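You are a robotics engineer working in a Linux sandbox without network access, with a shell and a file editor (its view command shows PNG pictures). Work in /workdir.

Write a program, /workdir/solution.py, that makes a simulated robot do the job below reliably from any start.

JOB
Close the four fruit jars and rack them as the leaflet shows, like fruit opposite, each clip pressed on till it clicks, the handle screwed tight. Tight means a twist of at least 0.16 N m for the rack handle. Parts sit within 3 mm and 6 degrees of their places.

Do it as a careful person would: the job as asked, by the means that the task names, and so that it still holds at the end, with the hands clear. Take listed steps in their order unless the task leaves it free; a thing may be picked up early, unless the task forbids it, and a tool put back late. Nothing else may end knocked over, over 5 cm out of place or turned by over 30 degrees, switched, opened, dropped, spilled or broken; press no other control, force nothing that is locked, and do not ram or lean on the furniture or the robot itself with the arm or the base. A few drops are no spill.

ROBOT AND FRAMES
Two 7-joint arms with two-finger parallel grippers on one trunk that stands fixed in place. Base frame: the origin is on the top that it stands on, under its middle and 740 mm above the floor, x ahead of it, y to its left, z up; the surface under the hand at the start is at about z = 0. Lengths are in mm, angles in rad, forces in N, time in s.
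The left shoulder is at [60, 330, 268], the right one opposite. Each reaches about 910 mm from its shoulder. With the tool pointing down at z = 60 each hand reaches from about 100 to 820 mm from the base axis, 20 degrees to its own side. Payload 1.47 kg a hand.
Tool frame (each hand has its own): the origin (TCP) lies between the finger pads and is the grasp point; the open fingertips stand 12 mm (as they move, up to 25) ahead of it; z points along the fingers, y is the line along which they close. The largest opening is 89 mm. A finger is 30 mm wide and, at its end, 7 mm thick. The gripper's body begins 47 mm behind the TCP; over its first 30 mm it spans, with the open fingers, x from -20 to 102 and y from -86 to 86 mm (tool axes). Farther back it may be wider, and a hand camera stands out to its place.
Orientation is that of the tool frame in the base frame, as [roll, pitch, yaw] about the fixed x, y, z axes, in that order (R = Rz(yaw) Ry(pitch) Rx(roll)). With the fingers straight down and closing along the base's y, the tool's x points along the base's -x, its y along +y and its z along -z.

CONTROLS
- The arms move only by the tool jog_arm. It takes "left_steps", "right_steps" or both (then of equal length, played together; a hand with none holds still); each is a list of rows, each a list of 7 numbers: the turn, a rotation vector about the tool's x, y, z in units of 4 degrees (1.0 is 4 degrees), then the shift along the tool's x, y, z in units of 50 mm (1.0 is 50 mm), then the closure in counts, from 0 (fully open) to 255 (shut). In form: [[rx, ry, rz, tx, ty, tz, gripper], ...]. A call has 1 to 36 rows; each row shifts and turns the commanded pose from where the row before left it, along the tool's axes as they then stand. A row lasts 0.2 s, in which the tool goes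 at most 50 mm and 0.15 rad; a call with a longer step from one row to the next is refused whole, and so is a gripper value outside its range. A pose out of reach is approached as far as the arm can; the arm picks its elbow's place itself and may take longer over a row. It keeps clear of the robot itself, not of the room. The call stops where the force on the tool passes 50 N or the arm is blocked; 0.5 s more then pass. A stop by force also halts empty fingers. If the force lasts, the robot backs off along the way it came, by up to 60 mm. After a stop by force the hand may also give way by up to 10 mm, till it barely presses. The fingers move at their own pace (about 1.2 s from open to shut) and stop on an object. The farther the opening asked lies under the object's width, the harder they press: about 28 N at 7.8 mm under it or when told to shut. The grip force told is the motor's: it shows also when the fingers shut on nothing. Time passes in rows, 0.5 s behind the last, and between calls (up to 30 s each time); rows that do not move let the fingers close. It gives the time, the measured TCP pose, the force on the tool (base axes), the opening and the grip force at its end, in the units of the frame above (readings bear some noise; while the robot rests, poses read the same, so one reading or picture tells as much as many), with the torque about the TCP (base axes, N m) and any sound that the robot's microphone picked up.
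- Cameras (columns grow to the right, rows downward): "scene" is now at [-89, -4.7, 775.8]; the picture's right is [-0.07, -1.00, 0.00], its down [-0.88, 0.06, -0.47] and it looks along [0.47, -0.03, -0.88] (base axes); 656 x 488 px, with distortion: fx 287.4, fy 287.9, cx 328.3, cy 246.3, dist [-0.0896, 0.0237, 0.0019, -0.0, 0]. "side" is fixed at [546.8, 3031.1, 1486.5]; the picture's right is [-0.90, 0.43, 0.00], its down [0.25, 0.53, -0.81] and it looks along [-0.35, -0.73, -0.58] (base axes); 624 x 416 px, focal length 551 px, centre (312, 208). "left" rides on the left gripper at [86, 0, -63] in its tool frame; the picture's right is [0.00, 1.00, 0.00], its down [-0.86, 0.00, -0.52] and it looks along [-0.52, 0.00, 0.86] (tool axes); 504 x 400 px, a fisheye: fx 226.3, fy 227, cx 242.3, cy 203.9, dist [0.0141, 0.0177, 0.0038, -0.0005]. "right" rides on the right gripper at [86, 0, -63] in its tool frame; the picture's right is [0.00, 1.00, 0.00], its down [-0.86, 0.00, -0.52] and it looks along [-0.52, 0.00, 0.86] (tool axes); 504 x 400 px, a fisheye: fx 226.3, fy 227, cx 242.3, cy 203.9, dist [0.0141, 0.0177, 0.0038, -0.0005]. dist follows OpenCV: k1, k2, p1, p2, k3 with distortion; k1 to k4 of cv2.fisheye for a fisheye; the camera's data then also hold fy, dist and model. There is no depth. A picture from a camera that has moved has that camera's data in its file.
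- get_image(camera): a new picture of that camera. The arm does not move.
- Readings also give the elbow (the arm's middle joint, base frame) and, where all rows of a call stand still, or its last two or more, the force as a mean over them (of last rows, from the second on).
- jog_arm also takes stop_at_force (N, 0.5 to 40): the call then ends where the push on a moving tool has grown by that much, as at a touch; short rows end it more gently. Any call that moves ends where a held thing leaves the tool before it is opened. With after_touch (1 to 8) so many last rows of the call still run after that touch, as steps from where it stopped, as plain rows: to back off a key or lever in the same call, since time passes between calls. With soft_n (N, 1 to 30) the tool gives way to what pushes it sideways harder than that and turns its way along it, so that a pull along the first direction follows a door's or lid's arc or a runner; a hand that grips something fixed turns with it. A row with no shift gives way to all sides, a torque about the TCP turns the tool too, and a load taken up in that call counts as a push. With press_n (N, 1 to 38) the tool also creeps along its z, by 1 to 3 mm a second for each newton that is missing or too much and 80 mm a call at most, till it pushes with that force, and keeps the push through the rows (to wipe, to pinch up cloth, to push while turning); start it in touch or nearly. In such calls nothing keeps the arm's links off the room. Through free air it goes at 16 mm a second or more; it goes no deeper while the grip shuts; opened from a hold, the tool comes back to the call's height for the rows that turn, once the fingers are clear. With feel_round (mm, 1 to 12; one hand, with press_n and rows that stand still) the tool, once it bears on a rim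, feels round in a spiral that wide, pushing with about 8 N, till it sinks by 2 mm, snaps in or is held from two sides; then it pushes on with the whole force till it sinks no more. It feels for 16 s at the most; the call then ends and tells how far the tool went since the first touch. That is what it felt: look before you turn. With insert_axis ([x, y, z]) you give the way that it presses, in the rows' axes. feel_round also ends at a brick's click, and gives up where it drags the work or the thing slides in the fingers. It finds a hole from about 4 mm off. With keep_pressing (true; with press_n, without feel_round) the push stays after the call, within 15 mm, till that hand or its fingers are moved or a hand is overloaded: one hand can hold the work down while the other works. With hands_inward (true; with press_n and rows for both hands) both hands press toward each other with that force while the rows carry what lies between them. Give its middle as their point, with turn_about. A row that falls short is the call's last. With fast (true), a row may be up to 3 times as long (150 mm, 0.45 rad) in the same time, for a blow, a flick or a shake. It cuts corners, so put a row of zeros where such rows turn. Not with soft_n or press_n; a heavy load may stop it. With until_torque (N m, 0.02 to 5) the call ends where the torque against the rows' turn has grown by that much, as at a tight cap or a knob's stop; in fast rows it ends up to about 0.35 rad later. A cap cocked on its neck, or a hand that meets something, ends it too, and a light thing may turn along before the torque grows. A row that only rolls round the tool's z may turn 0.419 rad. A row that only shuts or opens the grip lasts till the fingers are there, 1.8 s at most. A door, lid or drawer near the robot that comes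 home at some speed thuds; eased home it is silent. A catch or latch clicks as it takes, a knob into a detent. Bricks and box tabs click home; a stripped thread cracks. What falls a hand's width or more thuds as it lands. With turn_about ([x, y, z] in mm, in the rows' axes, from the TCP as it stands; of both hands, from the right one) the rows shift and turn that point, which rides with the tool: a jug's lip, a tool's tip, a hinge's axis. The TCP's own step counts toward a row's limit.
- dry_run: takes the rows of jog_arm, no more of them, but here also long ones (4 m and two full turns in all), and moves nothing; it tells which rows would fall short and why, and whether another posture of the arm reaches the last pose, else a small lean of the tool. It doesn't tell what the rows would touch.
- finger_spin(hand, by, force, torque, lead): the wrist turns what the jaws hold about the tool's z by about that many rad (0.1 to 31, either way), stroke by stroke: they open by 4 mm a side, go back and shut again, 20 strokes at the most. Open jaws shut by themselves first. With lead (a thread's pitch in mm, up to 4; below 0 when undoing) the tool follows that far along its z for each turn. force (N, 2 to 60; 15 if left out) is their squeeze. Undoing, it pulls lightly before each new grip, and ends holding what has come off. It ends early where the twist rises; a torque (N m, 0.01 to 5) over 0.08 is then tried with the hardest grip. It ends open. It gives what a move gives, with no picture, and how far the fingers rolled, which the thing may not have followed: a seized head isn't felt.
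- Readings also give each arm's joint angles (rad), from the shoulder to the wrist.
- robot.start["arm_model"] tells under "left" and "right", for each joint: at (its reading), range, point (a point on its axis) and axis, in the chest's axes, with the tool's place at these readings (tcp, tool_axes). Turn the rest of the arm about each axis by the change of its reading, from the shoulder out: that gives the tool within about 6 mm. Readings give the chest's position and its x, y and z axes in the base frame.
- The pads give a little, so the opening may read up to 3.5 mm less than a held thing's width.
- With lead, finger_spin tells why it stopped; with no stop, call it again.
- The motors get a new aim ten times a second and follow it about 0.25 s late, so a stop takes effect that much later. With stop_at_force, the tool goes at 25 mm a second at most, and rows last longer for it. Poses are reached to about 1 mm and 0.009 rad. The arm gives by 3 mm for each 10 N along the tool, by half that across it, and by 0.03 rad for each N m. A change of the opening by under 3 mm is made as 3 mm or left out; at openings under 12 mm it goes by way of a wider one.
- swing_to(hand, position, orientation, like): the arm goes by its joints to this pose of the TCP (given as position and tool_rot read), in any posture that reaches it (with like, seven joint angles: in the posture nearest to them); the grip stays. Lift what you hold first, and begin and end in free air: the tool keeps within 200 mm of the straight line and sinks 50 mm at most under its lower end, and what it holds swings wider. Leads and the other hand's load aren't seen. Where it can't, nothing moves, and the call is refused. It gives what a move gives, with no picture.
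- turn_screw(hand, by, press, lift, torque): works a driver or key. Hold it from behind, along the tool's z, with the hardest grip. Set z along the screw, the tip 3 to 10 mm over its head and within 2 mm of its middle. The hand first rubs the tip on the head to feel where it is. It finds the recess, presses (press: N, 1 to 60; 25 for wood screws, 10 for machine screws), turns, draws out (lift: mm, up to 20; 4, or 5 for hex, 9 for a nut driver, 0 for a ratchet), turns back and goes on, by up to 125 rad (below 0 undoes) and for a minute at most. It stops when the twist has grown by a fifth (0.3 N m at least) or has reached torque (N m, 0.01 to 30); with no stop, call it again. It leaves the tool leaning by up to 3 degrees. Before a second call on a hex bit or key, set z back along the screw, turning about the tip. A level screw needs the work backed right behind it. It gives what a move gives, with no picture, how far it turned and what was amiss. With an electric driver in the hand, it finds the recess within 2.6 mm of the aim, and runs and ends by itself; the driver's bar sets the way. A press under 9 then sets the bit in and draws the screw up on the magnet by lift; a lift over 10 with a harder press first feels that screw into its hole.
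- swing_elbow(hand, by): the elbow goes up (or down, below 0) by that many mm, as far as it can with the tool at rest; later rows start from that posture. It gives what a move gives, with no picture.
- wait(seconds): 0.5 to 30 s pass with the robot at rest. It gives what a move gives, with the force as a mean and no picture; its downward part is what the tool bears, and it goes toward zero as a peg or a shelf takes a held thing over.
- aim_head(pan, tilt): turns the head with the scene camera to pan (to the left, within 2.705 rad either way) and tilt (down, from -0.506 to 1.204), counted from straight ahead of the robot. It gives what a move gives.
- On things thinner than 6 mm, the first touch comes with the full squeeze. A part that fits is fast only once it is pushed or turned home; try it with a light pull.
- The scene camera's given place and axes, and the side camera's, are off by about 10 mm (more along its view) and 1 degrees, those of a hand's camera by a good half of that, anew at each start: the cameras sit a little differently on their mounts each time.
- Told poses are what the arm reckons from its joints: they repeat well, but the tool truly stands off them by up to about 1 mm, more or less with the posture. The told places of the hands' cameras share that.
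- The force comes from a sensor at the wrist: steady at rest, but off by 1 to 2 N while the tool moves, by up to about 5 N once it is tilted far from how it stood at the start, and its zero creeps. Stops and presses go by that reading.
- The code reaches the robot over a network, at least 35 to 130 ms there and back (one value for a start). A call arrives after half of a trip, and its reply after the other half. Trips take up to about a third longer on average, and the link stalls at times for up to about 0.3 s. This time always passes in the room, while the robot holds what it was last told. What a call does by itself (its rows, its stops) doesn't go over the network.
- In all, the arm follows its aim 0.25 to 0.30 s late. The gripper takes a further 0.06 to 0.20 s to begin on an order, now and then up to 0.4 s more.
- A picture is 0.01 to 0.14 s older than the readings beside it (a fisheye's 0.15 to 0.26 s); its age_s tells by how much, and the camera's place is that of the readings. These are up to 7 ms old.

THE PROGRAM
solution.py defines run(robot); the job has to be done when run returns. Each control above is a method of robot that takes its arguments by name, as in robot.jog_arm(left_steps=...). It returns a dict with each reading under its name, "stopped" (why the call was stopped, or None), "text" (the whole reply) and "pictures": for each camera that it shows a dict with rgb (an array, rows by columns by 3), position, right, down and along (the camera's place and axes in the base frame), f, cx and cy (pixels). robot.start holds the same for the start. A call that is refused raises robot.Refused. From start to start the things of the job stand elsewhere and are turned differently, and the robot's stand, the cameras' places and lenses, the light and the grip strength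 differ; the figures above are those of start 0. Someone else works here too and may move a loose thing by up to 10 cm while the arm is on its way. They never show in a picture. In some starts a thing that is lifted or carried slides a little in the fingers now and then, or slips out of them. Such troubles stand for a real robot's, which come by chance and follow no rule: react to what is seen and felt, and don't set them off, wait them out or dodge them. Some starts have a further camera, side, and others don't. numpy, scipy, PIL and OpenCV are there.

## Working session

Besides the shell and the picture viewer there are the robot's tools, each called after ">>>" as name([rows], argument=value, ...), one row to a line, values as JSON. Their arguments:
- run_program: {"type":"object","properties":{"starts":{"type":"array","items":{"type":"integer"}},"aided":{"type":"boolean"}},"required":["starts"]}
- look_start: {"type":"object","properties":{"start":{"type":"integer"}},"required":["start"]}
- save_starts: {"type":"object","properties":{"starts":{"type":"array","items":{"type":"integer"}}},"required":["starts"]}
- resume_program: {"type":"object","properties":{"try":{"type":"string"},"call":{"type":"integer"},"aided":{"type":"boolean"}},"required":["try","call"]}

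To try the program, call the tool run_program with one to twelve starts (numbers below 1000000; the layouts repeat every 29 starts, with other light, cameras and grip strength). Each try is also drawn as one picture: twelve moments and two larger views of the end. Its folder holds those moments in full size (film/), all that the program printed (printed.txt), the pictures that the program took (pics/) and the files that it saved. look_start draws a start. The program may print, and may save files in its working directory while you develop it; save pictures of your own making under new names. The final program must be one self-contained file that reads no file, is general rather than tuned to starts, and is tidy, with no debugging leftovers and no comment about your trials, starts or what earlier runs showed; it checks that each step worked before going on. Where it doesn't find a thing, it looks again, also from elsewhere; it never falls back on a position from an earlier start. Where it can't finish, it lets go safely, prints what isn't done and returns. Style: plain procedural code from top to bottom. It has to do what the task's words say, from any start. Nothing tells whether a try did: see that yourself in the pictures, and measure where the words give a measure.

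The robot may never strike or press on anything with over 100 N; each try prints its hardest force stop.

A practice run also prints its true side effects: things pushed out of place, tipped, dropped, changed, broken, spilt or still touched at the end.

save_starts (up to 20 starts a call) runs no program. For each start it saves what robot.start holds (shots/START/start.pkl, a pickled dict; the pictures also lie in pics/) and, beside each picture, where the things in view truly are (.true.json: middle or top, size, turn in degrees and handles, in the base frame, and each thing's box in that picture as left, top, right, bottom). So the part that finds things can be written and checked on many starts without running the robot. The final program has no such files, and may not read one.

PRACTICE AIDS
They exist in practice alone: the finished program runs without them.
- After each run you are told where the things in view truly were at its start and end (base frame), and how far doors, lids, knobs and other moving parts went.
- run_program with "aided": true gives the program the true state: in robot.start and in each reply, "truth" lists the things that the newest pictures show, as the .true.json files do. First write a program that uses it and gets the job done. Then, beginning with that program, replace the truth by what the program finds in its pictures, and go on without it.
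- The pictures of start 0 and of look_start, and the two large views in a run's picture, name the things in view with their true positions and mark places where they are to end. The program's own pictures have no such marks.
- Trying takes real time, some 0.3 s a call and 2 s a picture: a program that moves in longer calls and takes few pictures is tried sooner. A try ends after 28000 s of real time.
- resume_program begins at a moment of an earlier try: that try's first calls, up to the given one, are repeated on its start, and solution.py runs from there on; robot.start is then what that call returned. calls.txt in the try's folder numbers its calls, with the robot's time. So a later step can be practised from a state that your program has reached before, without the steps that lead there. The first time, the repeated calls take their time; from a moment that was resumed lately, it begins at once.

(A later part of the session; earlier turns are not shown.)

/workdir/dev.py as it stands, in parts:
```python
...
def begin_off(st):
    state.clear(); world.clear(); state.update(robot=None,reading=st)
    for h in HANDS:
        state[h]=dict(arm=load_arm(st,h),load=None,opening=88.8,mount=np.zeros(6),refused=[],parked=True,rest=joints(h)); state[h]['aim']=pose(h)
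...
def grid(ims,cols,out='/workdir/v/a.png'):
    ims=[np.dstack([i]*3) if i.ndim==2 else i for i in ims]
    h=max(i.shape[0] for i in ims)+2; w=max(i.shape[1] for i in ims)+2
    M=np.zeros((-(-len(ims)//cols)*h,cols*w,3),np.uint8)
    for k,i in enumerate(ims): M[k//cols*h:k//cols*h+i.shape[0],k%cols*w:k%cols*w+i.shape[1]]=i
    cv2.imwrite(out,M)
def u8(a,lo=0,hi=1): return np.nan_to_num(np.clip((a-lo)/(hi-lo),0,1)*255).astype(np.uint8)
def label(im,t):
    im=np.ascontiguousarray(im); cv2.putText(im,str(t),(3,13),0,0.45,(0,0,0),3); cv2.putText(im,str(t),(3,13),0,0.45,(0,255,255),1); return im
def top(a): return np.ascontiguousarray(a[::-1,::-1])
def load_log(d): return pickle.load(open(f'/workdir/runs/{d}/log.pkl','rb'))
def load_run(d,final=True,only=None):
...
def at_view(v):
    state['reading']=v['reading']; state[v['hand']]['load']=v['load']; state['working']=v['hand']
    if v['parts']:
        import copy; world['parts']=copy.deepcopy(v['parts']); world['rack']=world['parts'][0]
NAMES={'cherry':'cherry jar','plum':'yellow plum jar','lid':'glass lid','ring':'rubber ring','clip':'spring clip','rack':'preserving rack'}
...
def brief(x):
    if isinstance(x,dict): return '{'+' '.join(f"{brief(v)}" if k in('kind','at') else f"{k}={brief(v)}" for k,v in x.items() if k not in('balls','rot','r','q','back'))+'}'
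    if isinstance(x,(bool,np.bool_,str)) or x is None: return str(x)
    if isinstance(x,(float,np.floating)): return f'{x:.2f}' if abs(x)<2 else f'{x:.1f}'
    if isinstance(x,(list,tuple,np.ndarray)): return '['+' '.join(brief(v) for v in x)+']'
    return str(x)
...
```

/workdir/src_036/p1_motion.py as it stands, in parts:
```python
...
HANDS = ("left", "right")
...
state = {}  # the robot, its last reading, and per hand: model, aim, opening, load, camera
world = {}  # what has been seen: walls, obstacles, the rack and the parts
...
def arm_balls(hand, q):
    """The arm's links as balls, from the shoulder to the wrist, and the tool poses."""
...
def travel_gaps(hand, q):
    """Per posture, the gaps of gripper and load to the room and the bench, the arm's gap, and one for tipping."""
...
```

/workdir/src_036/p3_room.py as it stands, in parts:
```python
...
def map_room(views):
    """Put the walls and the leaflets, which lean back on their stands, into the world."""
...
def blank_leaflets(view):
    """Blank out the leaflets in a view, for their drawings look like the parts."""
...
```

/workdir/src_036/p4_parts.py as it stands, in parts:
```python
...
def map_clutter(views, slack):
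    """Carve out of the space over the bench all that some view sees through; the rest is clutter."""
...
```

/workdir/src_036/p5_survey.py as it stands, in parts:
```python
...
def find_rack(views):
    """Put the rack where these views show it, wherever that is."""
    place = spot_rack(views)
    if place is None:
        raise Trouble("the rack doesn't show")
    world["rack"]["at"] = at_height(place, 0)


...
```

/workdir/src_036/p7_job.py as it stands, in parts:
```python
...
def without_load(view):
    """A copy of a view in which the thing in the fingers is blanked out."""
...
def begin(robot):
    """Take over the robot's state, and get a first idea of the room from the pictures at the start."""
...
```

```bash
cd /workdir && cat > t47.py <<'E'
exec(open('dev.py').read())
d,t0,t1,name=sys.argv[1],float(sys.argv[2]),float(sys.argv[3]),NAMES[sys.argv[4]]
L=load_log(d); t=0
for c in L['calls']:
    r=c['reading']; t=r.get('time',t)
    if t0<=t<=t1:
        h=c['hand']; p=r.get(h+'_position'); 
        if p: P=np.array(p)
        T=[x for x in c['truth'] or [] if x['name']==name]
        x=min(T,key=lambda x:np.linalg.norm(np.array(x['centre'])-P)) if T else {}
        print(t,'/'.join(c['tag'].split('/')[-2:]),p and brief(p),r.get(h+'_grip_width'),r.get(h+'_finger_force'),r.get(h+'_force'),x.get('centre'),x.get('tilt'),(r.get('stopped') or '')[:60],r.get('heard') or '')
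E
python3 t47.py 036_start31 390 401 ring; python3 t47.py 036_start33 582 598 ring;  python3 t47.py 036_start34 1205 1232 clip
```

```text
390.1 shift/glide [286.3 -490.8 41.4] 21.6 0.0 [-0.5, 0.3, 0.1] [270.0, -475.0, 17.0] 0 stopped in row 4 (right hand): the force on the tool changed 
390.9 shift/glide [286.3 -490.8 41.4] 21.6 0.0 [-0.4, 0.1, -0.2] [270.0, -475.0, 17.0] 0  
392.3 pick/grip [286.4 -490.9 41.5] 10.3 27.3 [0.0, 0.0, -0.2] [270.0, -474.0, 18.0] 0  
394.5 shift/glide [285.6 -490.6 126.9] 10.3 27.9 [0.1, -0.1, -0.9] [269.0, -474.0, 103.0] 0  
396.6 hover_at/travel [393.3 -400.9 161.8] 10.3 27.9 [-0.2, 0.1, -0.4] [371.0, -393.0, 138.0] 0  
398.0 hover_at/travel [456.7 -244.2 187.0] 10.3 27.2 [0.2, 0.1, -0.5] [433.0, -246.0, 163.0] 0  
398.0 bring_to_rack/take_view None None None None [433.0, -246.0, 163.0] 0  
400.6 recover/grip [456.6 -244.5 186.5] 88.8 0.1 [-0.5, 0.0, -0.3] [388.0, -284.0, 17.0] 166  
582.3 shift/glide [351.6 -381.0 41.2] 22.4 0.0 [0.0, -0.4, 0.1] [328.0, -379.0, 17.0] 0 stopped in row 5 (right hand): the force on the tool changed 
583.1 shift/glide [351.8 -381.0 41.2] 22.4 0.1 [0.3, -0.4, -0.3] [328.0, -379.0, 17.0] 0  
584.4 pick/grip [351.9 -381.0 41.3] 10.3 28.2 [0.4, -0.2, -0.1] [329.0, -381.0, 18.0] 0  
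587.5 shift/glide [352.1 -381.2 125.1] 10.3 27.4 [0.1, -0.2, -0.7] [329.0, -381.0, 101.0] 0  
588.9 hover_at/travel [363.2 -265.9 155.3] 10.3 28.0 [0.2, -0.4, -0.8] [341.0, -273.0, 132.0] 0  
590.4 hover_at/travel [326.3 -152.9 186.7] 10.3 28.2 [-0.4, -0.8, -0.8] [307.0, -166.0, 163.0] 0  
590.4 bring_to_rack/take_view None None None None [307.0, -166.0, 163.0] 0  
591.6 touch_down/glide [326.2 -153.3 186.4] 10.3 27.6 [0.0, -0.6, -0.6] [307.0, -166.0, 163.0] 0  
592.4 touch_down/glide [325.6 -155.3 186.1] 10.3 28.3 [0.4, -0.4, -0.9] [307.0, -169.0, 163.0] 0  
597.7 recover/glide [325.6 -155.7 187.0] 0.0 21.4 [0.4, -0.2, -0.4] [395.0, -159.0, 70.0] 0  
1205.2 pick/glide [247.2 -669.5 103.7] 78.5 0.0 [0.0, 0.7, -0.2] [243.0, -701.0, 8.0] 90  
1208.9 settle/glide [242.7 -697.4 31.3] 78.5 0.0 [-0.1, 0.4, 0.0] [243.0, -701.0, 8.0] 90  
1209.7 settle/glide [242.8 -697.4 31.6] 78.5 0.0 [-0.1, 0.5, 0.1] [243.0, -701.0, 8.0] 90  
1210.5 settle/glide [242.2 -698.2 32.6] 78.5 0.0 [0.0, 0.6, 0.0] [243.0, -701.0, 8.0] 90  
1211.9 shift/glide [241.8 -700.5 25.6] 78.5 0.2 [-0.1, 0.7, 0.2] [243.0, -701.0, 8.0] 90  
1213.9 pick/grip [241.9 -700.9 25.9] 64.4 27.2 [-0.7, 0.8, 3.3] [242.0, -701.0, 8.0] 90  
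1216.1 shift/glide [245.7 -669.3 103.3] 64.4 27.6 [-0.1, 0.5, -0.2] [246.0, -669.0, 86.0] 90  
1219.0 hover_at/travel [354.6 -611.6 127.6] 64.4 27.2 [-0.1, 0.6, -0.1] [357.0, -613.0, 110.0] 91  
1220.5 hover_at/travel [442.8 -509.9 157.2] 64.4 27.4 [-0.2, 0.8, -0.1] [448.0, -514.0, 140.0] 89  
1222.0 hover_at/travel [489.6 -376.1 192.1] 64.4 27.1 [-0.1, 0.6, -0.1] [497.0, -382.0, 177.0] 81  
1223.5 hover_at/travel [481.2 -228.2 231.1] 64.4 27.3 [-0.3, 0.6, -0.4] [491.0, -237.0, 219.0] 65  
1225.9 hover_at/travel [415.1 -90.9 272.5] 64.4 27.7 [-0.2, 0.7, -0.1] [427.0, -101.0, 263.0] 45  
1227.6 hover_at/travel [391.6 -66.1 174.9] 64.4 27.4 [-0.1, 0.7, 0.0] [402.0, -80.0, 170.0] 28  
1229.0 hover_at/travel [371.5 -65.2 106.6] 57.6 1.4 [-0.2, 0.5, 0.1] [352.0, -32.0, 21.0] 124  thud
1232.0 recover/grip [371.4 -65.2 106.7] 88.7 0.0 [-0.2, 0.6, 0.0] [368.0, -39.0, 8.0] 90  
```

```bash
cd /workdir
for r in 32:600:890 34:660:900 57:560:900; do IFS=: read s a b <<E
$r
E
echo "## $s"; awk -v a=$a -v b=$b '$1+0>=a && $1+0<=b' runs/036_start$s/trace.txt | grep -E "pick \(\{|touch_down|RETRY|lies_on|see_rack" | sed 's/size: 56.8 opening: 76//; s/touch_down/td/' | cut -c1-90 | awk '/ td /{printf "%s%s%s%s>%s ",$1,$4,$5,"",$8; next}{print ""; print}' | grep -v '^$' | cut -c1-600 | head -24; done
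```

```text
## 32
600([338.5-326.6>0.48) 
604 v71 lies_on_jar (ring True [0.9 0.1 0.0]) [0.0s]
622 v72 pick ({lid  [0.1 -0.2 23.4]} 57.1) [0.1s]
627 v73 see_rack (True {rack [291.3 -285.6 0.0] yaw: 3.83}) [0.1s]
638([332.1-238.9>-0.4) 
642 v74 lies_on_jar (lid np.True_ [1.1 0.3 0.0]) [0.0s]
661 v75 pick ({lid  [-0.3 0.9 22.9]} 57.1) [0.1s]
673 v76 see_rack (True {rack [291.3 -285.5 0.0] yaw: 3.89}) [0.1s]
682([244.0-243.9>2.9) 687([240.9-250.2>5.73) 692([245.6-243.9>-0.5) 
695 v77 lies_on_jar (lid np.True_ [1.0 0.4 0.0]) [0.0s]
717 v78 pick ({lid  [-0.2 0.3 23.3]} 56.9) [0.4s]
731 v79 see_rack (True {rack [291.1 -285.6 0.0] yaw: 3.89}) [0.1s]
740([249.2-332.7>-0.3) 
744 v80 lies_on_jar (lid np.True_ [0.0 1.0 0.0]) [0.0s]
766 v81 pick ({lid  [0.0 -0.0 23.1]} 57.1) [0.5s]
770 v82 see_rack (True {rack [291.2 -285.6 0.0] yaw: 3.8}) [0.1s]
780([338.4-326.9>3.2) 786([344.1-331.0>9.3) 792([340.0-326.9>2.9) 798([339.2-325.5>2.8) 804([337.6-325.5>3.0) 808([336.8-326.9>2.9) 814([337.6-328.3>6.5) 820([339.2-328.3>4.8) 826([341.4-326.9>4.8) 831([341.0-325.4>7.9) 837([339.9-324.4>4.4) 842([338.4-324.0>3.5) 846([336.9-324.4>2.8) 852([335.9-325.4>2.7) 856([335.5-326.9>6.6) 862([335.9-328.4>6.8) 868([336.9-329.5>6.9) 874([338.4-329.9>8.1) 879([339.9-329.5>6.1) 885([341.0-328.4>7.0) 
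885 RETRY the lid won't go down into its place
## 34
663([384.1-321.8>-0.2) 
667 v67 lies_on_jar (lid np.True_ [2.1 0.7 0.0]) [0.0s]
684 v68 pick ({lid  [-0.4 -0.4 23.4]} 56.8) [0.1s]
687 v69 see_rack (True {rack [420.3 -270.3 0.0] yaw: 9.48}) [0.1s]
696([471.2-306.9>8.6) 702([477.3-310.5>9.31) 707([472.8-306.9>8.5) 713([472.0-305.5>8.4) 718([470.4-305.5>7.8) 724([469.6-306.9>7.5) 729([470.4-308.3>4.7) 735([472.0-308.3>6.2) 740([474.2-306.9>8.1) 746([473.8-305.4>7.9) 751([472.7-304.4>7.4) 757([471.2-304.0>7.2) 763([469.8-304.4>7.0) 767([468.7-305.4>5.7) 773([468.3-306.9>5.6) 778([468.7-308.4>5.6) 783([469.8-309.5>5.4) 788([471.2-309.9>5.6) 794([472.7-309.5>7.3) 799([473.8-308.4>8.2) 
799 RETRY the lid won't go down into its place
813([380.0-80.0>5.5) 
846 v70 lies_on_jar (lid np.False_ [-0.2 -2.3 0.0]) [0.0s]
863 v71 pick ({lid  [-0.4 -0.3 23.3]} 57.2) [0.1s]
866 v72 see_rack (True {rack [420.2 -270.4 0.0] yaw: 9.02}) [0.1s]
875([470.4-307.8>3.8) 881([475.0-302.5>6.34) 887([472.0-307.8>3.8) 892([471.2-306.4>2.9) 899([469.6-306.4>1.2) 
## 57
564([408.618.1>5.9) 569([410.218.1>5.8) 575([412.419.5>5.7) 580([412.020.9>5.7) 584([410.922.0>6.0) 590([409.422.4>5.6) 596([408.022.0>5.6) 600([406.920.9>5.7) 606([406.519.5>5.9) 612([406.918.0>5.6) 618([408.016.9>5.8) 624([409.416.5>5.7) 629([410.916.9>5.8) 635([412.018.0>5.7) 
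635 RETRY the lid won't go down into its place
649([200.0160.0>-0.1) 
683 v59 lies_on_jar (lid np.False_ [5.2 -7.9 0.0]) [0.0s]
698 v60 pick ({lid  [10.3 -0.2 24.7]} 56.8) [0.1s]
701 v61 see_rack (True {rack [368.9 -30.7 0.0] yaw: -4.79}) [0.1s]
711([416.58.9>-0.4) 
714 v62 lies_on_jar (lid np.True_ [1.2 -0.8 0.0]) [0.0s]
733 v63 pick ({lid  [-0.5 -0.4 23.5]} 56.8) [0.3s]
736 v64 see_rack (True {rack [368.9 -31.6 0.0] yaw: -4.79}) [0.1s]
745([329.314.5>3.6) 752([324.49.5>5.7) 756([330.914.5>4.2) 762([330.115.9>3.3) 768([328.515.9>-0.2) 
772 v65 lies_on_jar (lid np.True_ [0.2 0.6 0.0]) [0.0s]
789 v66 pick ({lid  [0.3 -0.1 24.0]} 56.8) [0.1s]
792 v67 see_rack (True {rack [368.0 -31.1 0.0] yaw: -4.7}) [0.1s]
803([320.0-70.9>-0.2) 
807 v68 lies_on_jar (lid np.True_ [0.1 1.1 0.0]) [0.0s]
824 v69 pick ({lid  [0.9 0.4 22.9]} 56.8) [0.1s]
827 v70 see_rack (True {rack [367.6 -30.8 0.0] yaw: -4.52}) [0.1s]
838([407.9-77.5>0.1) 
842 v71 lies_on_jar (lid np.True_ [-0.6 1.1 0.0]) [0.0s]
858 v72 pick ({clip size: 64.4 opening: 78 [-12.4 -0.5 28.0]} 64.8) [0.1s]
876([220.0100.0>1.16) 
898 v73 pick ({clip size: 14.8 opening: 28 [0.0 0.0 54.0]} 14.8) [0.3s]
```

```bash
cd /workdir && for s in runs/036_* runs/032_*; do awk '/^== ck/{k=$4 $5} /touch_down/&&k~/cherry|plum/{printf "%s ", $8}' $s/trace.txt | sed 's/)//g' | tr ' ' '\n' | awk '$1>1.2||$1<-1.2{printf "%s ",$1} END{printf "| "}'; done; echo; awk '$1+0>=255 && $1+0<=335' runs/036_start34/trace.txt | cut -c1-120 | grep -v plan_; awk '$1+0>=490 && $1+0<=565' runs/036_start57/trace.txt | cut -c1-150 | grep -v plan_; grep -E "calibrate|see_rack" runs/036_start57/trace.txt | cut -c1-110 | head -12
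```

```text
| 3.4 17.21 -2.81 10.4 13.81 | 15.2 19.0 7.5 7.8 -2.7 | 10.5 13.82 11.5 14.09 12.9 10.7 | 2.6 16.63 to -3.43 8.9 22.73 -3.13 | | 10.9 13.3 10.8 11.9 12.6 10.6 | 11.2 14.21 12.1 11.6 13.94 11.2 | | 10.9 13.83 10.5 11.4 14.2 12.2 | 2.7 16.71 -3.21 | 11.7 14.11 11.0 13.7 12.9 12.2 | | 6.4 20.45 -2.95 | 10.9 14.49 7.2 20.87 -2.77 | 12.1 14.33 14.4 12.7 11.4 11.2 12.4 13.5 14.4 14.6 14.56 10.64 9.44 7.84 -2.86 11.0 13.88 11.3 | 14.7 19.07 2.03 10.9 14.41 | 11.2 14.19 13.1 11.4 | 12.2 13.81 10.6 9.0 11.9 12.3 11.9 | | | 8.8 18.09 7.01 9.41 -2.79 2.1 | | | 
264 v40 touch_down ([382.3 -320.5 8.0] high 2.6) [0.0s]
269 v40 touch_down ([389.3 -320.7 8.0] high 16.63) [0.0s]
276 touch_down TROUBLE the cherry finds nothing to rest on
276 RETRY the cherry finds nothing to rest on
294 v40 touch_down ([440.0 40.0 0.0] high -3.43) [0.0s]
300 v41 see_again ({cherry [439.7 40.8 0.0] yaw: -90.02 np.True_} -> {cherry [440.4 40.4 0.0] s0.73}) [0.0s]
310 v41 pick ({cherry size: 56.8 opening: 76 [0.5 0.1 56.4]} 56.4) [0.1s]
315 v42 see_rack (True {rack [420.1 -271.1 0.0] yaw: 8.67}) [0.1s]
324 v42 touch_down ([383.2 -321.2 8.0] high 8.9) [0.0s]
329 v42 touch_down ([390.2 -321.4 8.0] high 22.73) [0.0s]
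492 v55 lies_on_jar (ring True [0.1 0.8 0.0]) [0.0s]
501 v56 see_again ({lid [174.2 335.8 0.0] s0.82} -> {lid [176.9 337.0 0.0] s0.5}) [0.0s]
514 v56 pick ({lid size: 56.8 opening: 76 [12.4 0.6 25.6]} 57.2) [0.1s]
520 v57 see_rack (True {rack [364.1 -23.2 0.0] yaw: -16.92}) [0.1s]
521 v58 see_rack (True {rack [366.5 -25.6 0.0] yaw: 1.4}) [0.1s]
532 v58 touch_down ([409.4 19.5 71.0] high 5.9) [0.1s]
538 v58 touch_down ([406.1 13.3 71.0] high 5.7) [0.0s]
543 v58 touch_down ([411.0 19.5 71.0] high 6.1) [0.0s]
549 v58 touch_down ([410.2 20.8 71.0] high 5.8) [0.0s]
553 v58 touch_down ([408.6 20.8 71.0] high 6.0) [0.0s]
558 v58 touch_down ([407.8 19.5 71.0] high 5.9) [0.0s]
564 v58 touch_down ([408.6 18.1 71.0] high 5.9) [0.0s]
76 v15 calibrate (right 5 [3.754 -1.273 3.187 -0.006 -0.015 0.003] {rack [368.1 -31.9 0.0] yaw: -5.39}) [1.7s]
114 v20 calibrate (left 5 [-5.066 -2.273 5.199 -0.012 0.001 -0.002] {rack [368.0 -30.9 0.0] yaw: -5.13}) [1.2s
183 v30 see_rack (True {rack [368.0 -31.4 0.0] yaw: -6.03}) [0.0s]
216 v33 see_rack (True {rack [368.4 -31.8 0.0] yaw: -6.5}) [0.0s]
244 v36 see_rack (True {rack [369.0 -31.6 0.0] yaw: -6.59}) [0.1s]
282 v39 see_rack (True {rack [366.4 -31.1 0.0] yaw: -3.47}) [0.1s]
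363 v45 see_rack (True {rack [367.2 -31.1 0.0] yaw: -4.78}) [0.1s]
416 v48 see_rack (True {rack [368.2 -31.2 0.0] yaw: -5.11}) [0.1s]
449 v51 see_rack (True {rack [368.3 -31.7 0.0] yaw: -5.05}) [0.1s]
480 v54 see_rack (True {rack [368.6 -31.1 0.0] yaw: -5.05}) [0.1s]
520 v57 see_rack (True {rack [364.1 -23.2 0.0] yaw: -16.92}) [0.1s]
521 v58 see_rack (True {rack [366.5 -25.6 0.0] yaw: 1.4}) [0.1s]
```

```bash
cd /workdir && cat > t48.py <<'E'
exec(open('dev.py').read())
ims=[]
for d,ns in (('036_start57',(56,57)),('036_start33',(10,11,12,13,14))):
  V=load_run(d,only=lambda n,e:n in ns)
  for v in V:
    at_view(v); im=v['rgb'][:,:,::-1].copy(); b=without_load(v) if v['load'] else v; im[np.isnan(b['colour'][...,0])]//=2
    ims.append(label(cv2.resize(im,None,fx=.75,fy=.75),(v['n'],v['tag'][-30:])))
grid(ims,4)
E
python3 t48.py; head -8 runs/036_start33/trace.txt | cut -c1-200
```

```text
== ck0 0.0 survey ()
   ~ 15.1 left [0.34, -0.07, 0.09, 1.92, -0.0, 1.26, -1.92] [0.48, -0.06, -0.04, 1.91, -0.01, 1.26, -1.91]
60 calibrate TROUBLE the rack's holes don't show
60 RETRY the rack's holes don't show
   ~ 120.5 right [0.32, -0.06, 0.08, 2.22, -0.04, 1.29, 1.15] [0.45, -0.06, -0.04, 2.22, -0.04, 1.3, 1.16]
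   ~ 124.2 right [0.62, 0.06, 0.0, 2.31, -0.22, 1.08, 2.68] [0.47, 0.06, 0.15, 2.31, -0.23, 1.08, 2.69]
   ~ 134.9 right [0.67, -0.08, 0.0, 2.37, -0.14, 1.18, -0.3] [0.5, -0.08, 0.16, 2.37, -0.13, 1.18, -0.31]
135 v25 calibrate (right 5 [-0.735 3.607 2.656 -0.01 -0.013 0.01] {rack [354.4 -206.5 0.0] yaw: 5.01}) [1.2s]
```

View /workdir/v/a.png

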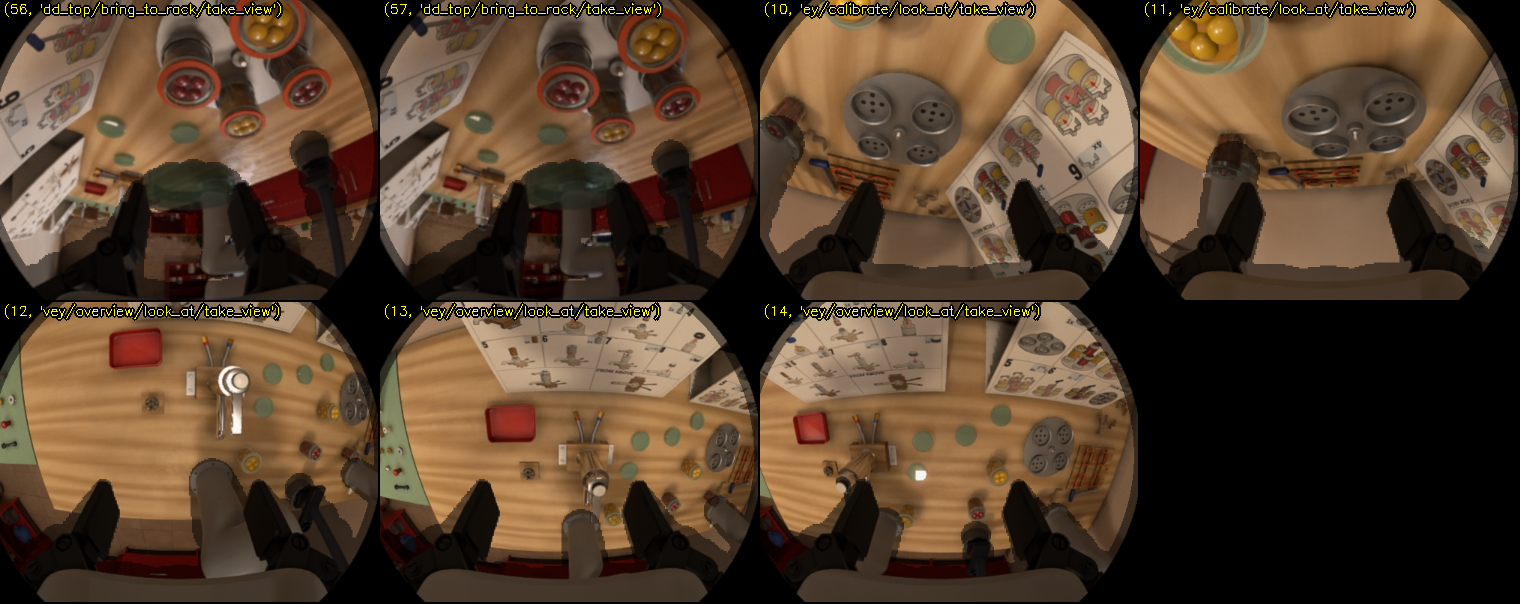

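```bash
cd /workdir && cat > t49.py <<'E'
exec(open('dev.py').read())
ims=[]
for d,a in (('036_start33',2),('036_start33',12),('036_start37',2),('036_start36',2)):
  V=load_run(d,final=False,only=lambda n,e:a<=n<a+8)
  state['reading']=V[-1]['reading']; world['parts']=[world['rack']]; world['rack']['stacks']=[[],[],[],[]]
  map_room(V); find_rack(V); map_clutter([blank_leaflets({**v,'colour':v['colour'].copy()}) for v in V],1)
  print(brief(world['rack']),[v['tag'][-26:-18] for v in V])
  ims.append(label(cv2.resize(top(u8(world['heights'],0,290)),None,fx=2.4,fy=2.4,interpolation=0),d))
grid(ims,2)
E
python3 t49.py; head -30 runs/036_start37/trace.txt | cut -c1-250 | grep -v "~"
```

```text
{rack [360.0 -210.0 0.00] yaw=4.7 stacks=[[] [] [] []]} ['overview', 'overview', 'overview', 'overview', 'overview', 'overview', 'overview', 'overview']
{rack [360.0 -205.0 0.00] yaw=4.7 stacks=[[] [] [] []]} ['overview', 'overview', 'overview', 'overview', 'overview', 'overview', 'overview', 'overview']
{rack [300.0 -40.0 0.00] yaw=9.0 stacks=[[] [] [] []]} ['overview', 'overview', 'overview', 'overview', 'overview', 'overview', 'overview', 'overview']
{rack [185.0 -40.0 0.00] yaw=9.3 stacks=[[] [] [] []]} ['overview', 'overview', 'overview', 'overview', 'overview', 'overview', 'overview', 'overview']
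== ck0 0.0 survey ()
   ! 13.6 traced/survey/overview/look_at/take_turn/park/travel None stopped (right hand): the arm was blocked (forearm on something outside); the commanded pose is now the measur
14 RETRY stopped (right hand): the arm was blocked (forearm on something outside); the commanded pose is now the measured one
74 v15 calibrate (right 5 [0.118 2.985 -0.306 0.013 -0.001 -0.001] {rack [299.5 -45.2 0.0] yaw: 9.56}) [1.2s]
115 v20 calibrate (left 5 [1.946 2.366 -14.125 -0.022 0.004 0.004] {rack [299.9 -45.0 0.0] yaw: 9.8}) [1.2s]
115 v20 fit_board {board [275.8 -302.5 0.0] yaw: 5.89} [0.1s]
115 v20 take_stock [{rack [299.9 -45.0 0.0] yaw: 9.8} {cherry [109.8 67.5 0.0] s0.69} {cherry [61.8 218.4 0.0] s0.59} {plum [344.1 303.0 0.0] s0.75} {plum [295.2 167.5 0.0] s0.66} {lid [420.0 195.8 0.0] s0.85} {lid [389.4 111.5 0.0] s0.85} {lid [430.
161 v28 note_clips [{clip [455.1 -142.7 0.0] yaw: 84.72 False s0.61} {clip [492.9 -313.5 0.0] yaw: 317.33 False s0.56} {clip [613.8 -324.4 0.0] yaw: 225.41 False s0.54}] [4.2s]
== ck1 161.0 add_jar ('cherry', 0)
161 v28 plan_pick (cherry True (right {size: 56.8 opening: 76 cost: 4.5} tilt 30)) [1.6s]
172 v29 see_again ({cherry [61.8 218.4 0.0] s0.59} -> {cherry [63.3 217.1 0.0] s0.33}) [0.0s]
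172 pick TROUBLE the arm would fall short
172 RETRY the arm would fall short
172 v29 plan_pick (cherry True (right {size: 56.8 opening: 76 cost: 1.51} tilt 0)) [0.7s]
177 v30 see_again ({cherry [109.8 67.5 0.0] s0.69} -> {cherry [111.4 67.3 0.0] s0.46}) [0.0s]
189 v30 pick ({cherry size: 56.8 opening: 76 [-0.4 0.0 56.5]} 57.1) [0.3s]
193 v31 see_rack (True {rack [299.1 -44.9 0.0] yaw: 9.64}) [0.0s]
204 v31 touch_down ([335.1 5.8 8.0] high 0.0) [0.0s]
```

View /workdir/v/a.png

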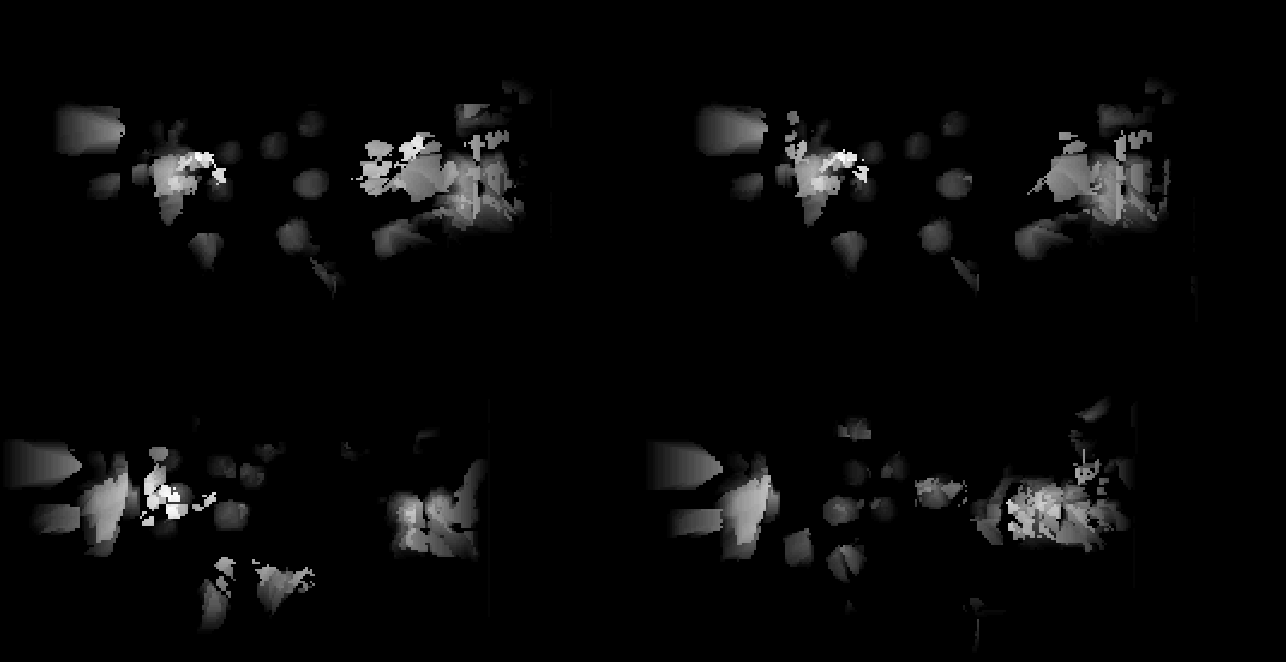

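```bash
cd /workdir && cat > t50.py <<'E'
exec(open('dev.py').read())
np.set_printoptions(precision=2,suppress=True,linewidth=200)
L=load_log('036_start37'); 
class R: Refused=KeyError
r=R(); r.start=dict(L['start'],pictures={e['hand']:e['picture'] for e in L['log'][:2]}); begin(r); print(brief(world['bench']),brief(L['world']['bench']))
first=dict(world)
for c in L['calls'][:9]:
    if c['name']!='swing_to': continue
    q=np.array(c['reading']['right_joint angles']); like=np.array(c['args']['like'])
    cen,rad,p,_=arm_balls('right',q[None]); 
    print(c['reading']['time'],q,np.abs(q-like).max().round(2),p[0].round(),'min y',(cen[0,:,1]-rad).min().round(),(cen[0,:,1]-rad).argmin(),travel_gaps('right',q[None])[0].round(),(c['reading']['stopped'] or '')[:30])
E
python3 t50.py; awk '$1+0>=230' runs/036_start37/trace.txt | grep -v "~" | cut -c1-150 | head -32
```

```text
{side=[-0.02 -1.00 0.00] edge=469.0 ahead=[1.00 0.02 0.00] foot=498.0 leaflets=[[-262.0 159.0] [473.0 669.0] [793.0 984.0]]} {side=[0.00 -1.00 0.00] edge=484.0 ahead=[1.00 0.00 0.00] foot=498.0 leaflets=[[-257.0 174.0] [273.0 704.0]]}
2.9 [ 0.91 -0.13 -0.43  1.68 -0.02  1.52 -2.09] 0.06 [ 463. -134.  404.] min y -468.0 7 [ 40. 326.  13.  55.] 
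4.4 [ 0.9   0.01 -0.37  1.13  0.06  1.88 -1.52] 0.18 [429. -95. 539.] min y -432.0 7 [ 40. 462.  32.  55.] 
5.8 [ 0.69 -0.15 -0.24  1.44  0.11  1.77 -1.98] 0.0 [ 422. -136.  499.] min y -469.0 7 [ 40. 421.  12.  55.] 
7.1 [ 0.31 -0.32  0.06  1.73  0.14  1.67 -2.44] 0.01 [ 397. -161.  453.] min y -475.0 7 [ 40. 375.   5.  55.] 
8.4 [-0.05 -0.47  0.35  2.03  0.16  1.56 -2.88] 0.05 [ 374. -187.  376.] min y -445.0 7 [ 40. 298.  32.  55.] 
10.1 [-0.07 -0.73  0.23  2.04  0.14  1.53 -2.2 ] 0.06 [ 355. -235.  462.] min y -446.0 7 [ 40. 385.  32.  55.] 
11.7 [-0.13 -0.99  0.13  2.04  0.15  1.52 -1.54] 0.03 [ 305. -279.  540.] min y -435.0 7 [ 40. 464.  32.  55.] 
13.6 [ 0.17 -1.22  0.03  2.04 -0.1   1.5  -0.66] 0.37 [ 232. -314.  598.] min y -511.0 7 [ 40. 521. -35.  55.] stopped (right hand): the arm 
231 v34 see_rack (True {rack [299.4 -45.1 0.0] yaw: 8.95}) [0.1s]
239 v34 touch_down ([249.1 -8.4 8.0] high 10.9) [0.0s]
245 v34 touch_down ([247.8 -15.3 8.0] high 13.3) [0.0s]
251 v34 touch_down ([250.7 -8.4 8.0] high 10.8) [0.0s]
257 v34 touch_down ([249.9 -7.1 8.0] high 11.9) [0.0s]
262 v34 touch_down ([248.3 -7.1 8.0] high 12.6) [0.0s]
268 v34 touch_down ([247.5 -8.4 8.0] high 10.6) [0.0s]
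275 v34 touch_down ([248.3 -9.8 8.0] high -0.0) [0.0s]
279 v35 plan_pick (cherry True (left {size: 56.8 opening: 76 cost: 4.4} tilt 30)) [1.2s]
299 v36 see_again ({cherry [63.3 217.1 0.0] s0.33} -> None) [0.0s]
299 pick TROUBLE the cherry isn't where it was
299 RETRY the cherry isn't where it was
317 v39 search_near ([63.3 217.1 0.0] [{cherry [62.6 217.0 0.0] s0.65}]) [1.7s]
317 v39 plan_pick (cherry True (left {size: 56.8 opening: 76 cost: 9.68} tilt 30)) [3.1s]
328 v40 see_again ({cherry [62.6 217.0 0.0] s0.65} -> None) [0.0s]
328 pick TROUBLE the cherry isn't where it was
328 RETRY the cherry isn't where it was
345 v43 search_near ([62.6 217.0 0.0] [{cherry [62.7 217.4 0.0] s0.66}]) [1.7s]
345 v43 plan_pick (cherry True (left {size: 56.8 opening: 76 cost: 10.19} tilt 42)) [2.9s]
352 v44 see_again ({cherry [62.7 217.4 0.0] s0.66} -> {cherry [62.9 218.6 0.0] s0.42}) [0.0s]
352 pick TROUBLE the arm would fall short
352 RETRY the arm would fall short
352 v44 plan_pick (cherry True (left {size: 56.8 opening: 76 cost: 13.74} tilt 42)) [2.6s]
361 v45 see_again ({cherry [62.9 218.6 0.0] s0.42} -> {cherry [64.5 216.7 0.0] s0.32}) [0.0s]
361 pick TROUBLE the arm would fall short
361 RETRY the arm would fall short
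361 v45 plan_pick (cherry True None) [0.7s]
361 v45 plan_pick (cherry False None) [0.7s]
361 v45 plan_pick (cherry False None) [0.7s]
361 v45 plan_pick (cherry False None) [0.7s]
361 v45 plan_pick (cherry False None) [0.6s]
361 make_room TROUBLE no hand can take the cherry
```

```bash
cd /workdir && cat > t51.py <<'E'
exec(open('dev.py').read())
np.set_printoptions(precision=2,suppress=True,linewidth=200)
n=0; D=[]
for d in sys.argv[1:]:
    L=load_log(d); begin_off(L['start']); prev=L['start']
    for c in L['calls']:
        if c['name']=='swing_to':
            h=c['args']['hand']; q=np.array(c['reading'][h+'_joint angles']); like=np.array(c['args']['like']); q0=np.array(prev[h+'_joint angles']); n+=1
            cen=arm_balls(h,np.array([q,like]))[0]; dev=np.linalg.norm(cen[0]-cen[1],axis=1).max(); D.append(dev)
            if dev>45: print(d[4:],c['reading']['time'],h[0],c['tag'].split('/')[-3],int(dev),q0,like,q)
        if 'left_position' in c['reading']: prev=c['reading']
print(n,np.percentile(D,[50,90,99,99.9]).round())
E
python3 t51.py $(ls runs | grep ^036) | tail -30
```

```text
start32 1322.0 r carry_to 45 [ 0.7   0.04  0.34  2.23 -0.17  1.33  1.49] [ 1.42 -0.02 -0.02  2.19 -0.51  1.46  1.85] [ 0.88 -0.02  0.52  2.19 -0.5   1.46  1.84]
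start32 1872.2 l look_at 50 [ 0.57 -0.72  0.04  2.7  -0.34  0.91  0.74] [ 0.73 -0.81  0.    3.   -0.43  0.89  1.52] [ 0.66 -0.8   0.04  2.88 -0.4   0.92  1.29]
start34 119.3 l take_turn 126 [ 0.94 -0.8  -0.01  1.4  -0.03  1.58  0.28] [ 0.9 -1.1  0.   1.5  0.   1.6  0. ] [ 0.41 -1.06 -0.15  1.48  0.45  1.69 -0.34]
start34 1225.9 r carry_to 45 [ 0.41 -0.03  0.14  2.15 -0.66  1.26  0.73] [ 1.13  0.01 -0.19  2.   -0.65  1.49  1.36] [ 0.59  0.01  0.35  2.   -0.66  1.49  1.37]
start37 13.6 r take_turn 99 [-0.13 -0.99  0.13  2.04  0.15  1.52 -1.54] [-0.2  -1.24  0.01  2.04  0.17  1.5  -0.89] [ 0.17 -1.22  0.03  2.04 -0.1   1.5  -0.66]
4494 [ 3.  9. 20. 43.]
```

```bash
cd /workdir && cat > t52.py <<'E'
exec(open('dev.py').read())
np.set_printoptions(precision=2,suppress=True,linewidth=200)
R=[]
for d in sys.argv[1:]:
    L=load_log(d); begin_off(L['start']); prev=L['start']
    for c in L['calls']:
        if c['name']=='swing_to':
            h=c['args']['hand']; q=np.array(c['reading'][h+'_joint angles']); like=np.array(c['args']['like']); q0=np.array(prev[h+'_joint angles'])
            cen=arm_balls(h,np.array([q,like]))[0]; dev=np.linalg.norm(cen[0]-cen[1],axis=1).max()
            if like[1]<-0.8: R.append((h,dev,like,q,q0,d,c['reading']['time']))
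        if 'left_position' in c['reading']: prev=c['reading']
for h in HANDS:
  for lo,hi in ((-0.95,-0.8),(-1.09,-0.95),(-1.11,-1.09),(-2,-1.11)):
    x=[r for r in R if r[0]==h and lo<r[2][1]<=hi]
    if x: print(h,lo,len(x),np.percentile([r[1] for r in x],[50,90,100]).round(),sorted({round(r[2][0],1) for r in x}))
for r in R:
    if r[0]=='left' and abs(r[2][1]+1.1)<.01 and abs(r[4][0]-.94)<.1 and abs(r[4][1]+.8)<.06: print(r[5],r[6],int(r[1]),r[4],r[3])
E
python3 t52.py $(ls runs | grep ^036) | tail -22; grep -n "119\.\|117\.\|120\." runs/036_start34/calls.txt | head -4
```

```text
left -0.95 190 [ 5. 11. 50.] [np.float64(-2.2), np.float64(-1.4), np.float64(-1.2), np.float64(-1.1), np.float64(-0.8), np.float64(-0.7), np.float64(-0.6), np.float64(-0.4), np.float64(-0.1), np.float64(0.1), np.float64(0.5), np.float64(0.7), np.float64(0.8), np.float64(0.9), np.float64(1.0), np.float64(1.1)]
left -1.09 122 [ 8. 13. 30.] [np.float64(-1.5), np.float64(-1.1), np.float64(-0.6), np.float64(-0.1), np.float64(0.0), np.float64(0.2), np.float64(0.4), np.float64(0.5), np.float64(0.9), np.float64(1.0), np.float64(1.6), np.float64(1.7), np.float64(1.8)]
left -1.11 80 [  6.  10. 127.] [np.float64(-1.9), np.float64(-1.8), np.float64(0.4), np.float64(0.9)]
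left -2 41 [10. 26. 34.] [np.float64(-2.3), np.float64(-1.8), np.float64(-0.7), np.float64(-0.3), np.float64(-0.2), np.float64(0.1), np.float64(0.5), np.float64(1.2), np.float64(1.4), np.float64(1.5), np.float64(1.8), np.float64(2.1), np.float64(2.2)]
right -0.95 263 [ 3. 10. 12.] [np.float64(-1.1), np.float64(-0.9), np.float64(-0.7), np.float64(-0.6), np.float64(-0.5), np.float64(-0.4), np.float64(-0.3), np.float64(-0.2), np.float64(-0.1), np.float64(0.0), np.float64(0.1), np.float64(0.2), np.float64(0.3), np.float64(0.4), np.float64(0.5), np.float64(0.6), np.float64(0.7), np.float64(0.8), np.float64(0.9), np.float64(1.0), np.float64(1.4)]
right -1.09 158 [ 3.  9. 26.] [np.float64(-1.8), np.float64(-1.0), np.float64(-0.6), np.float64(-0.5), np.float64(-0.4), np.float64(-0.3), np.float64(-0.2), np.float64(-0.1), np.float64(0.0), np.float64(0.1), np.float64(0.2), np.float64(0.3), np.float64(0.4), np.float64(0.5), np.float64(0.6), np.float64(0.7), np.float64(0.8), np.float64(1.0), np.float64(1.6)]
right -1.11 76 [4. 6. 8.] [np.float64(0.0), np.float64(0.5), np.float64(0.9)]
right -2 61 [ 3.  8. 99.] [np.float64(-0.4), np.float64(-0.3), np.float64(-0.2), np.float64(-0.1), np.float64(-0.0), np.float64(0.1), np.float64(0.2), np.float64(0.4), np.float64(0.5), np.float64(0.6), np.float64(0.7), np.float64(0.8), np.float64(1.1)]
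036_start32 122.4 5 [ 0.93 -0.83  0.    1.44  0.01  1.56  0.33] [ 0.88 -1.1  -0.01  1.5   0.02  1.6  -0.02]
036_start32 436.2 1 [ 0.94 -0.82  0.    1.37 -0.01  1.58  0.07] [ 0.9  -1.1   0.    1.51 -0.    1.59  0.  ]
036_start33 563.9 7 [ 0.9  -0.86  0.01  1.53  0.    1.52  0.2 ] [ 0.87 -1.1  -0.01  1.51  0.02  1.59 -0.01]
036_start34 119.3 126 [ 0.94 -0.8  -0.01  1.4  -0.03  1.58  0.28] [ 0.41 -1.06 -0.15  1.48  0.45  1.69 -0.34]
036_start34 399.1 4 [ 0.89 -0.81 -0.    1.43  0.02  1.51  0.02] [ 0.88 -1.1  -0.01  1.5   0.01  1.59 -0.01]
036_start39 122.2 7 [ 0.91 -0.85 -0.    1.49  0.06  1.52  0.21] [ 0.93 -1.11  0.01  1.51 -0.03  1.59  0.02]
036_start39 362.2 4 [ 0.9  -0.86  0.01  1.52  0.1   1.51 -0.29] [ 0.88 -1.1  -0.01  1.5   0.02  1.6  -0.02]
036_start39 505.2 1 [ 0.92 -0.81  0.    1.43  0.    1.51  0.01] [ 0.9  -1.1   0.    1.49  0.    1.6  -0.  ]
036_start39 933.3 5 [ 0.89 -0.82  0.01  1.41  0.01  1.57 -0.31] [ 0.88 -1.1  -0.01  1.5   0.02  1.59 -0.01]
036_start44 377.0 6 [ 0.9  -0.85  0.    1.49  0.04  1.51  0.24] [ 0.88 -1.11 -0.01  1.51  0.02  1.59 -0.02]
86:86 117.8 s swing_to
87:87 119.3 s swing_to
847:847 1119.0 s jog_arm
848:848 1120.3 s jog_arm
```

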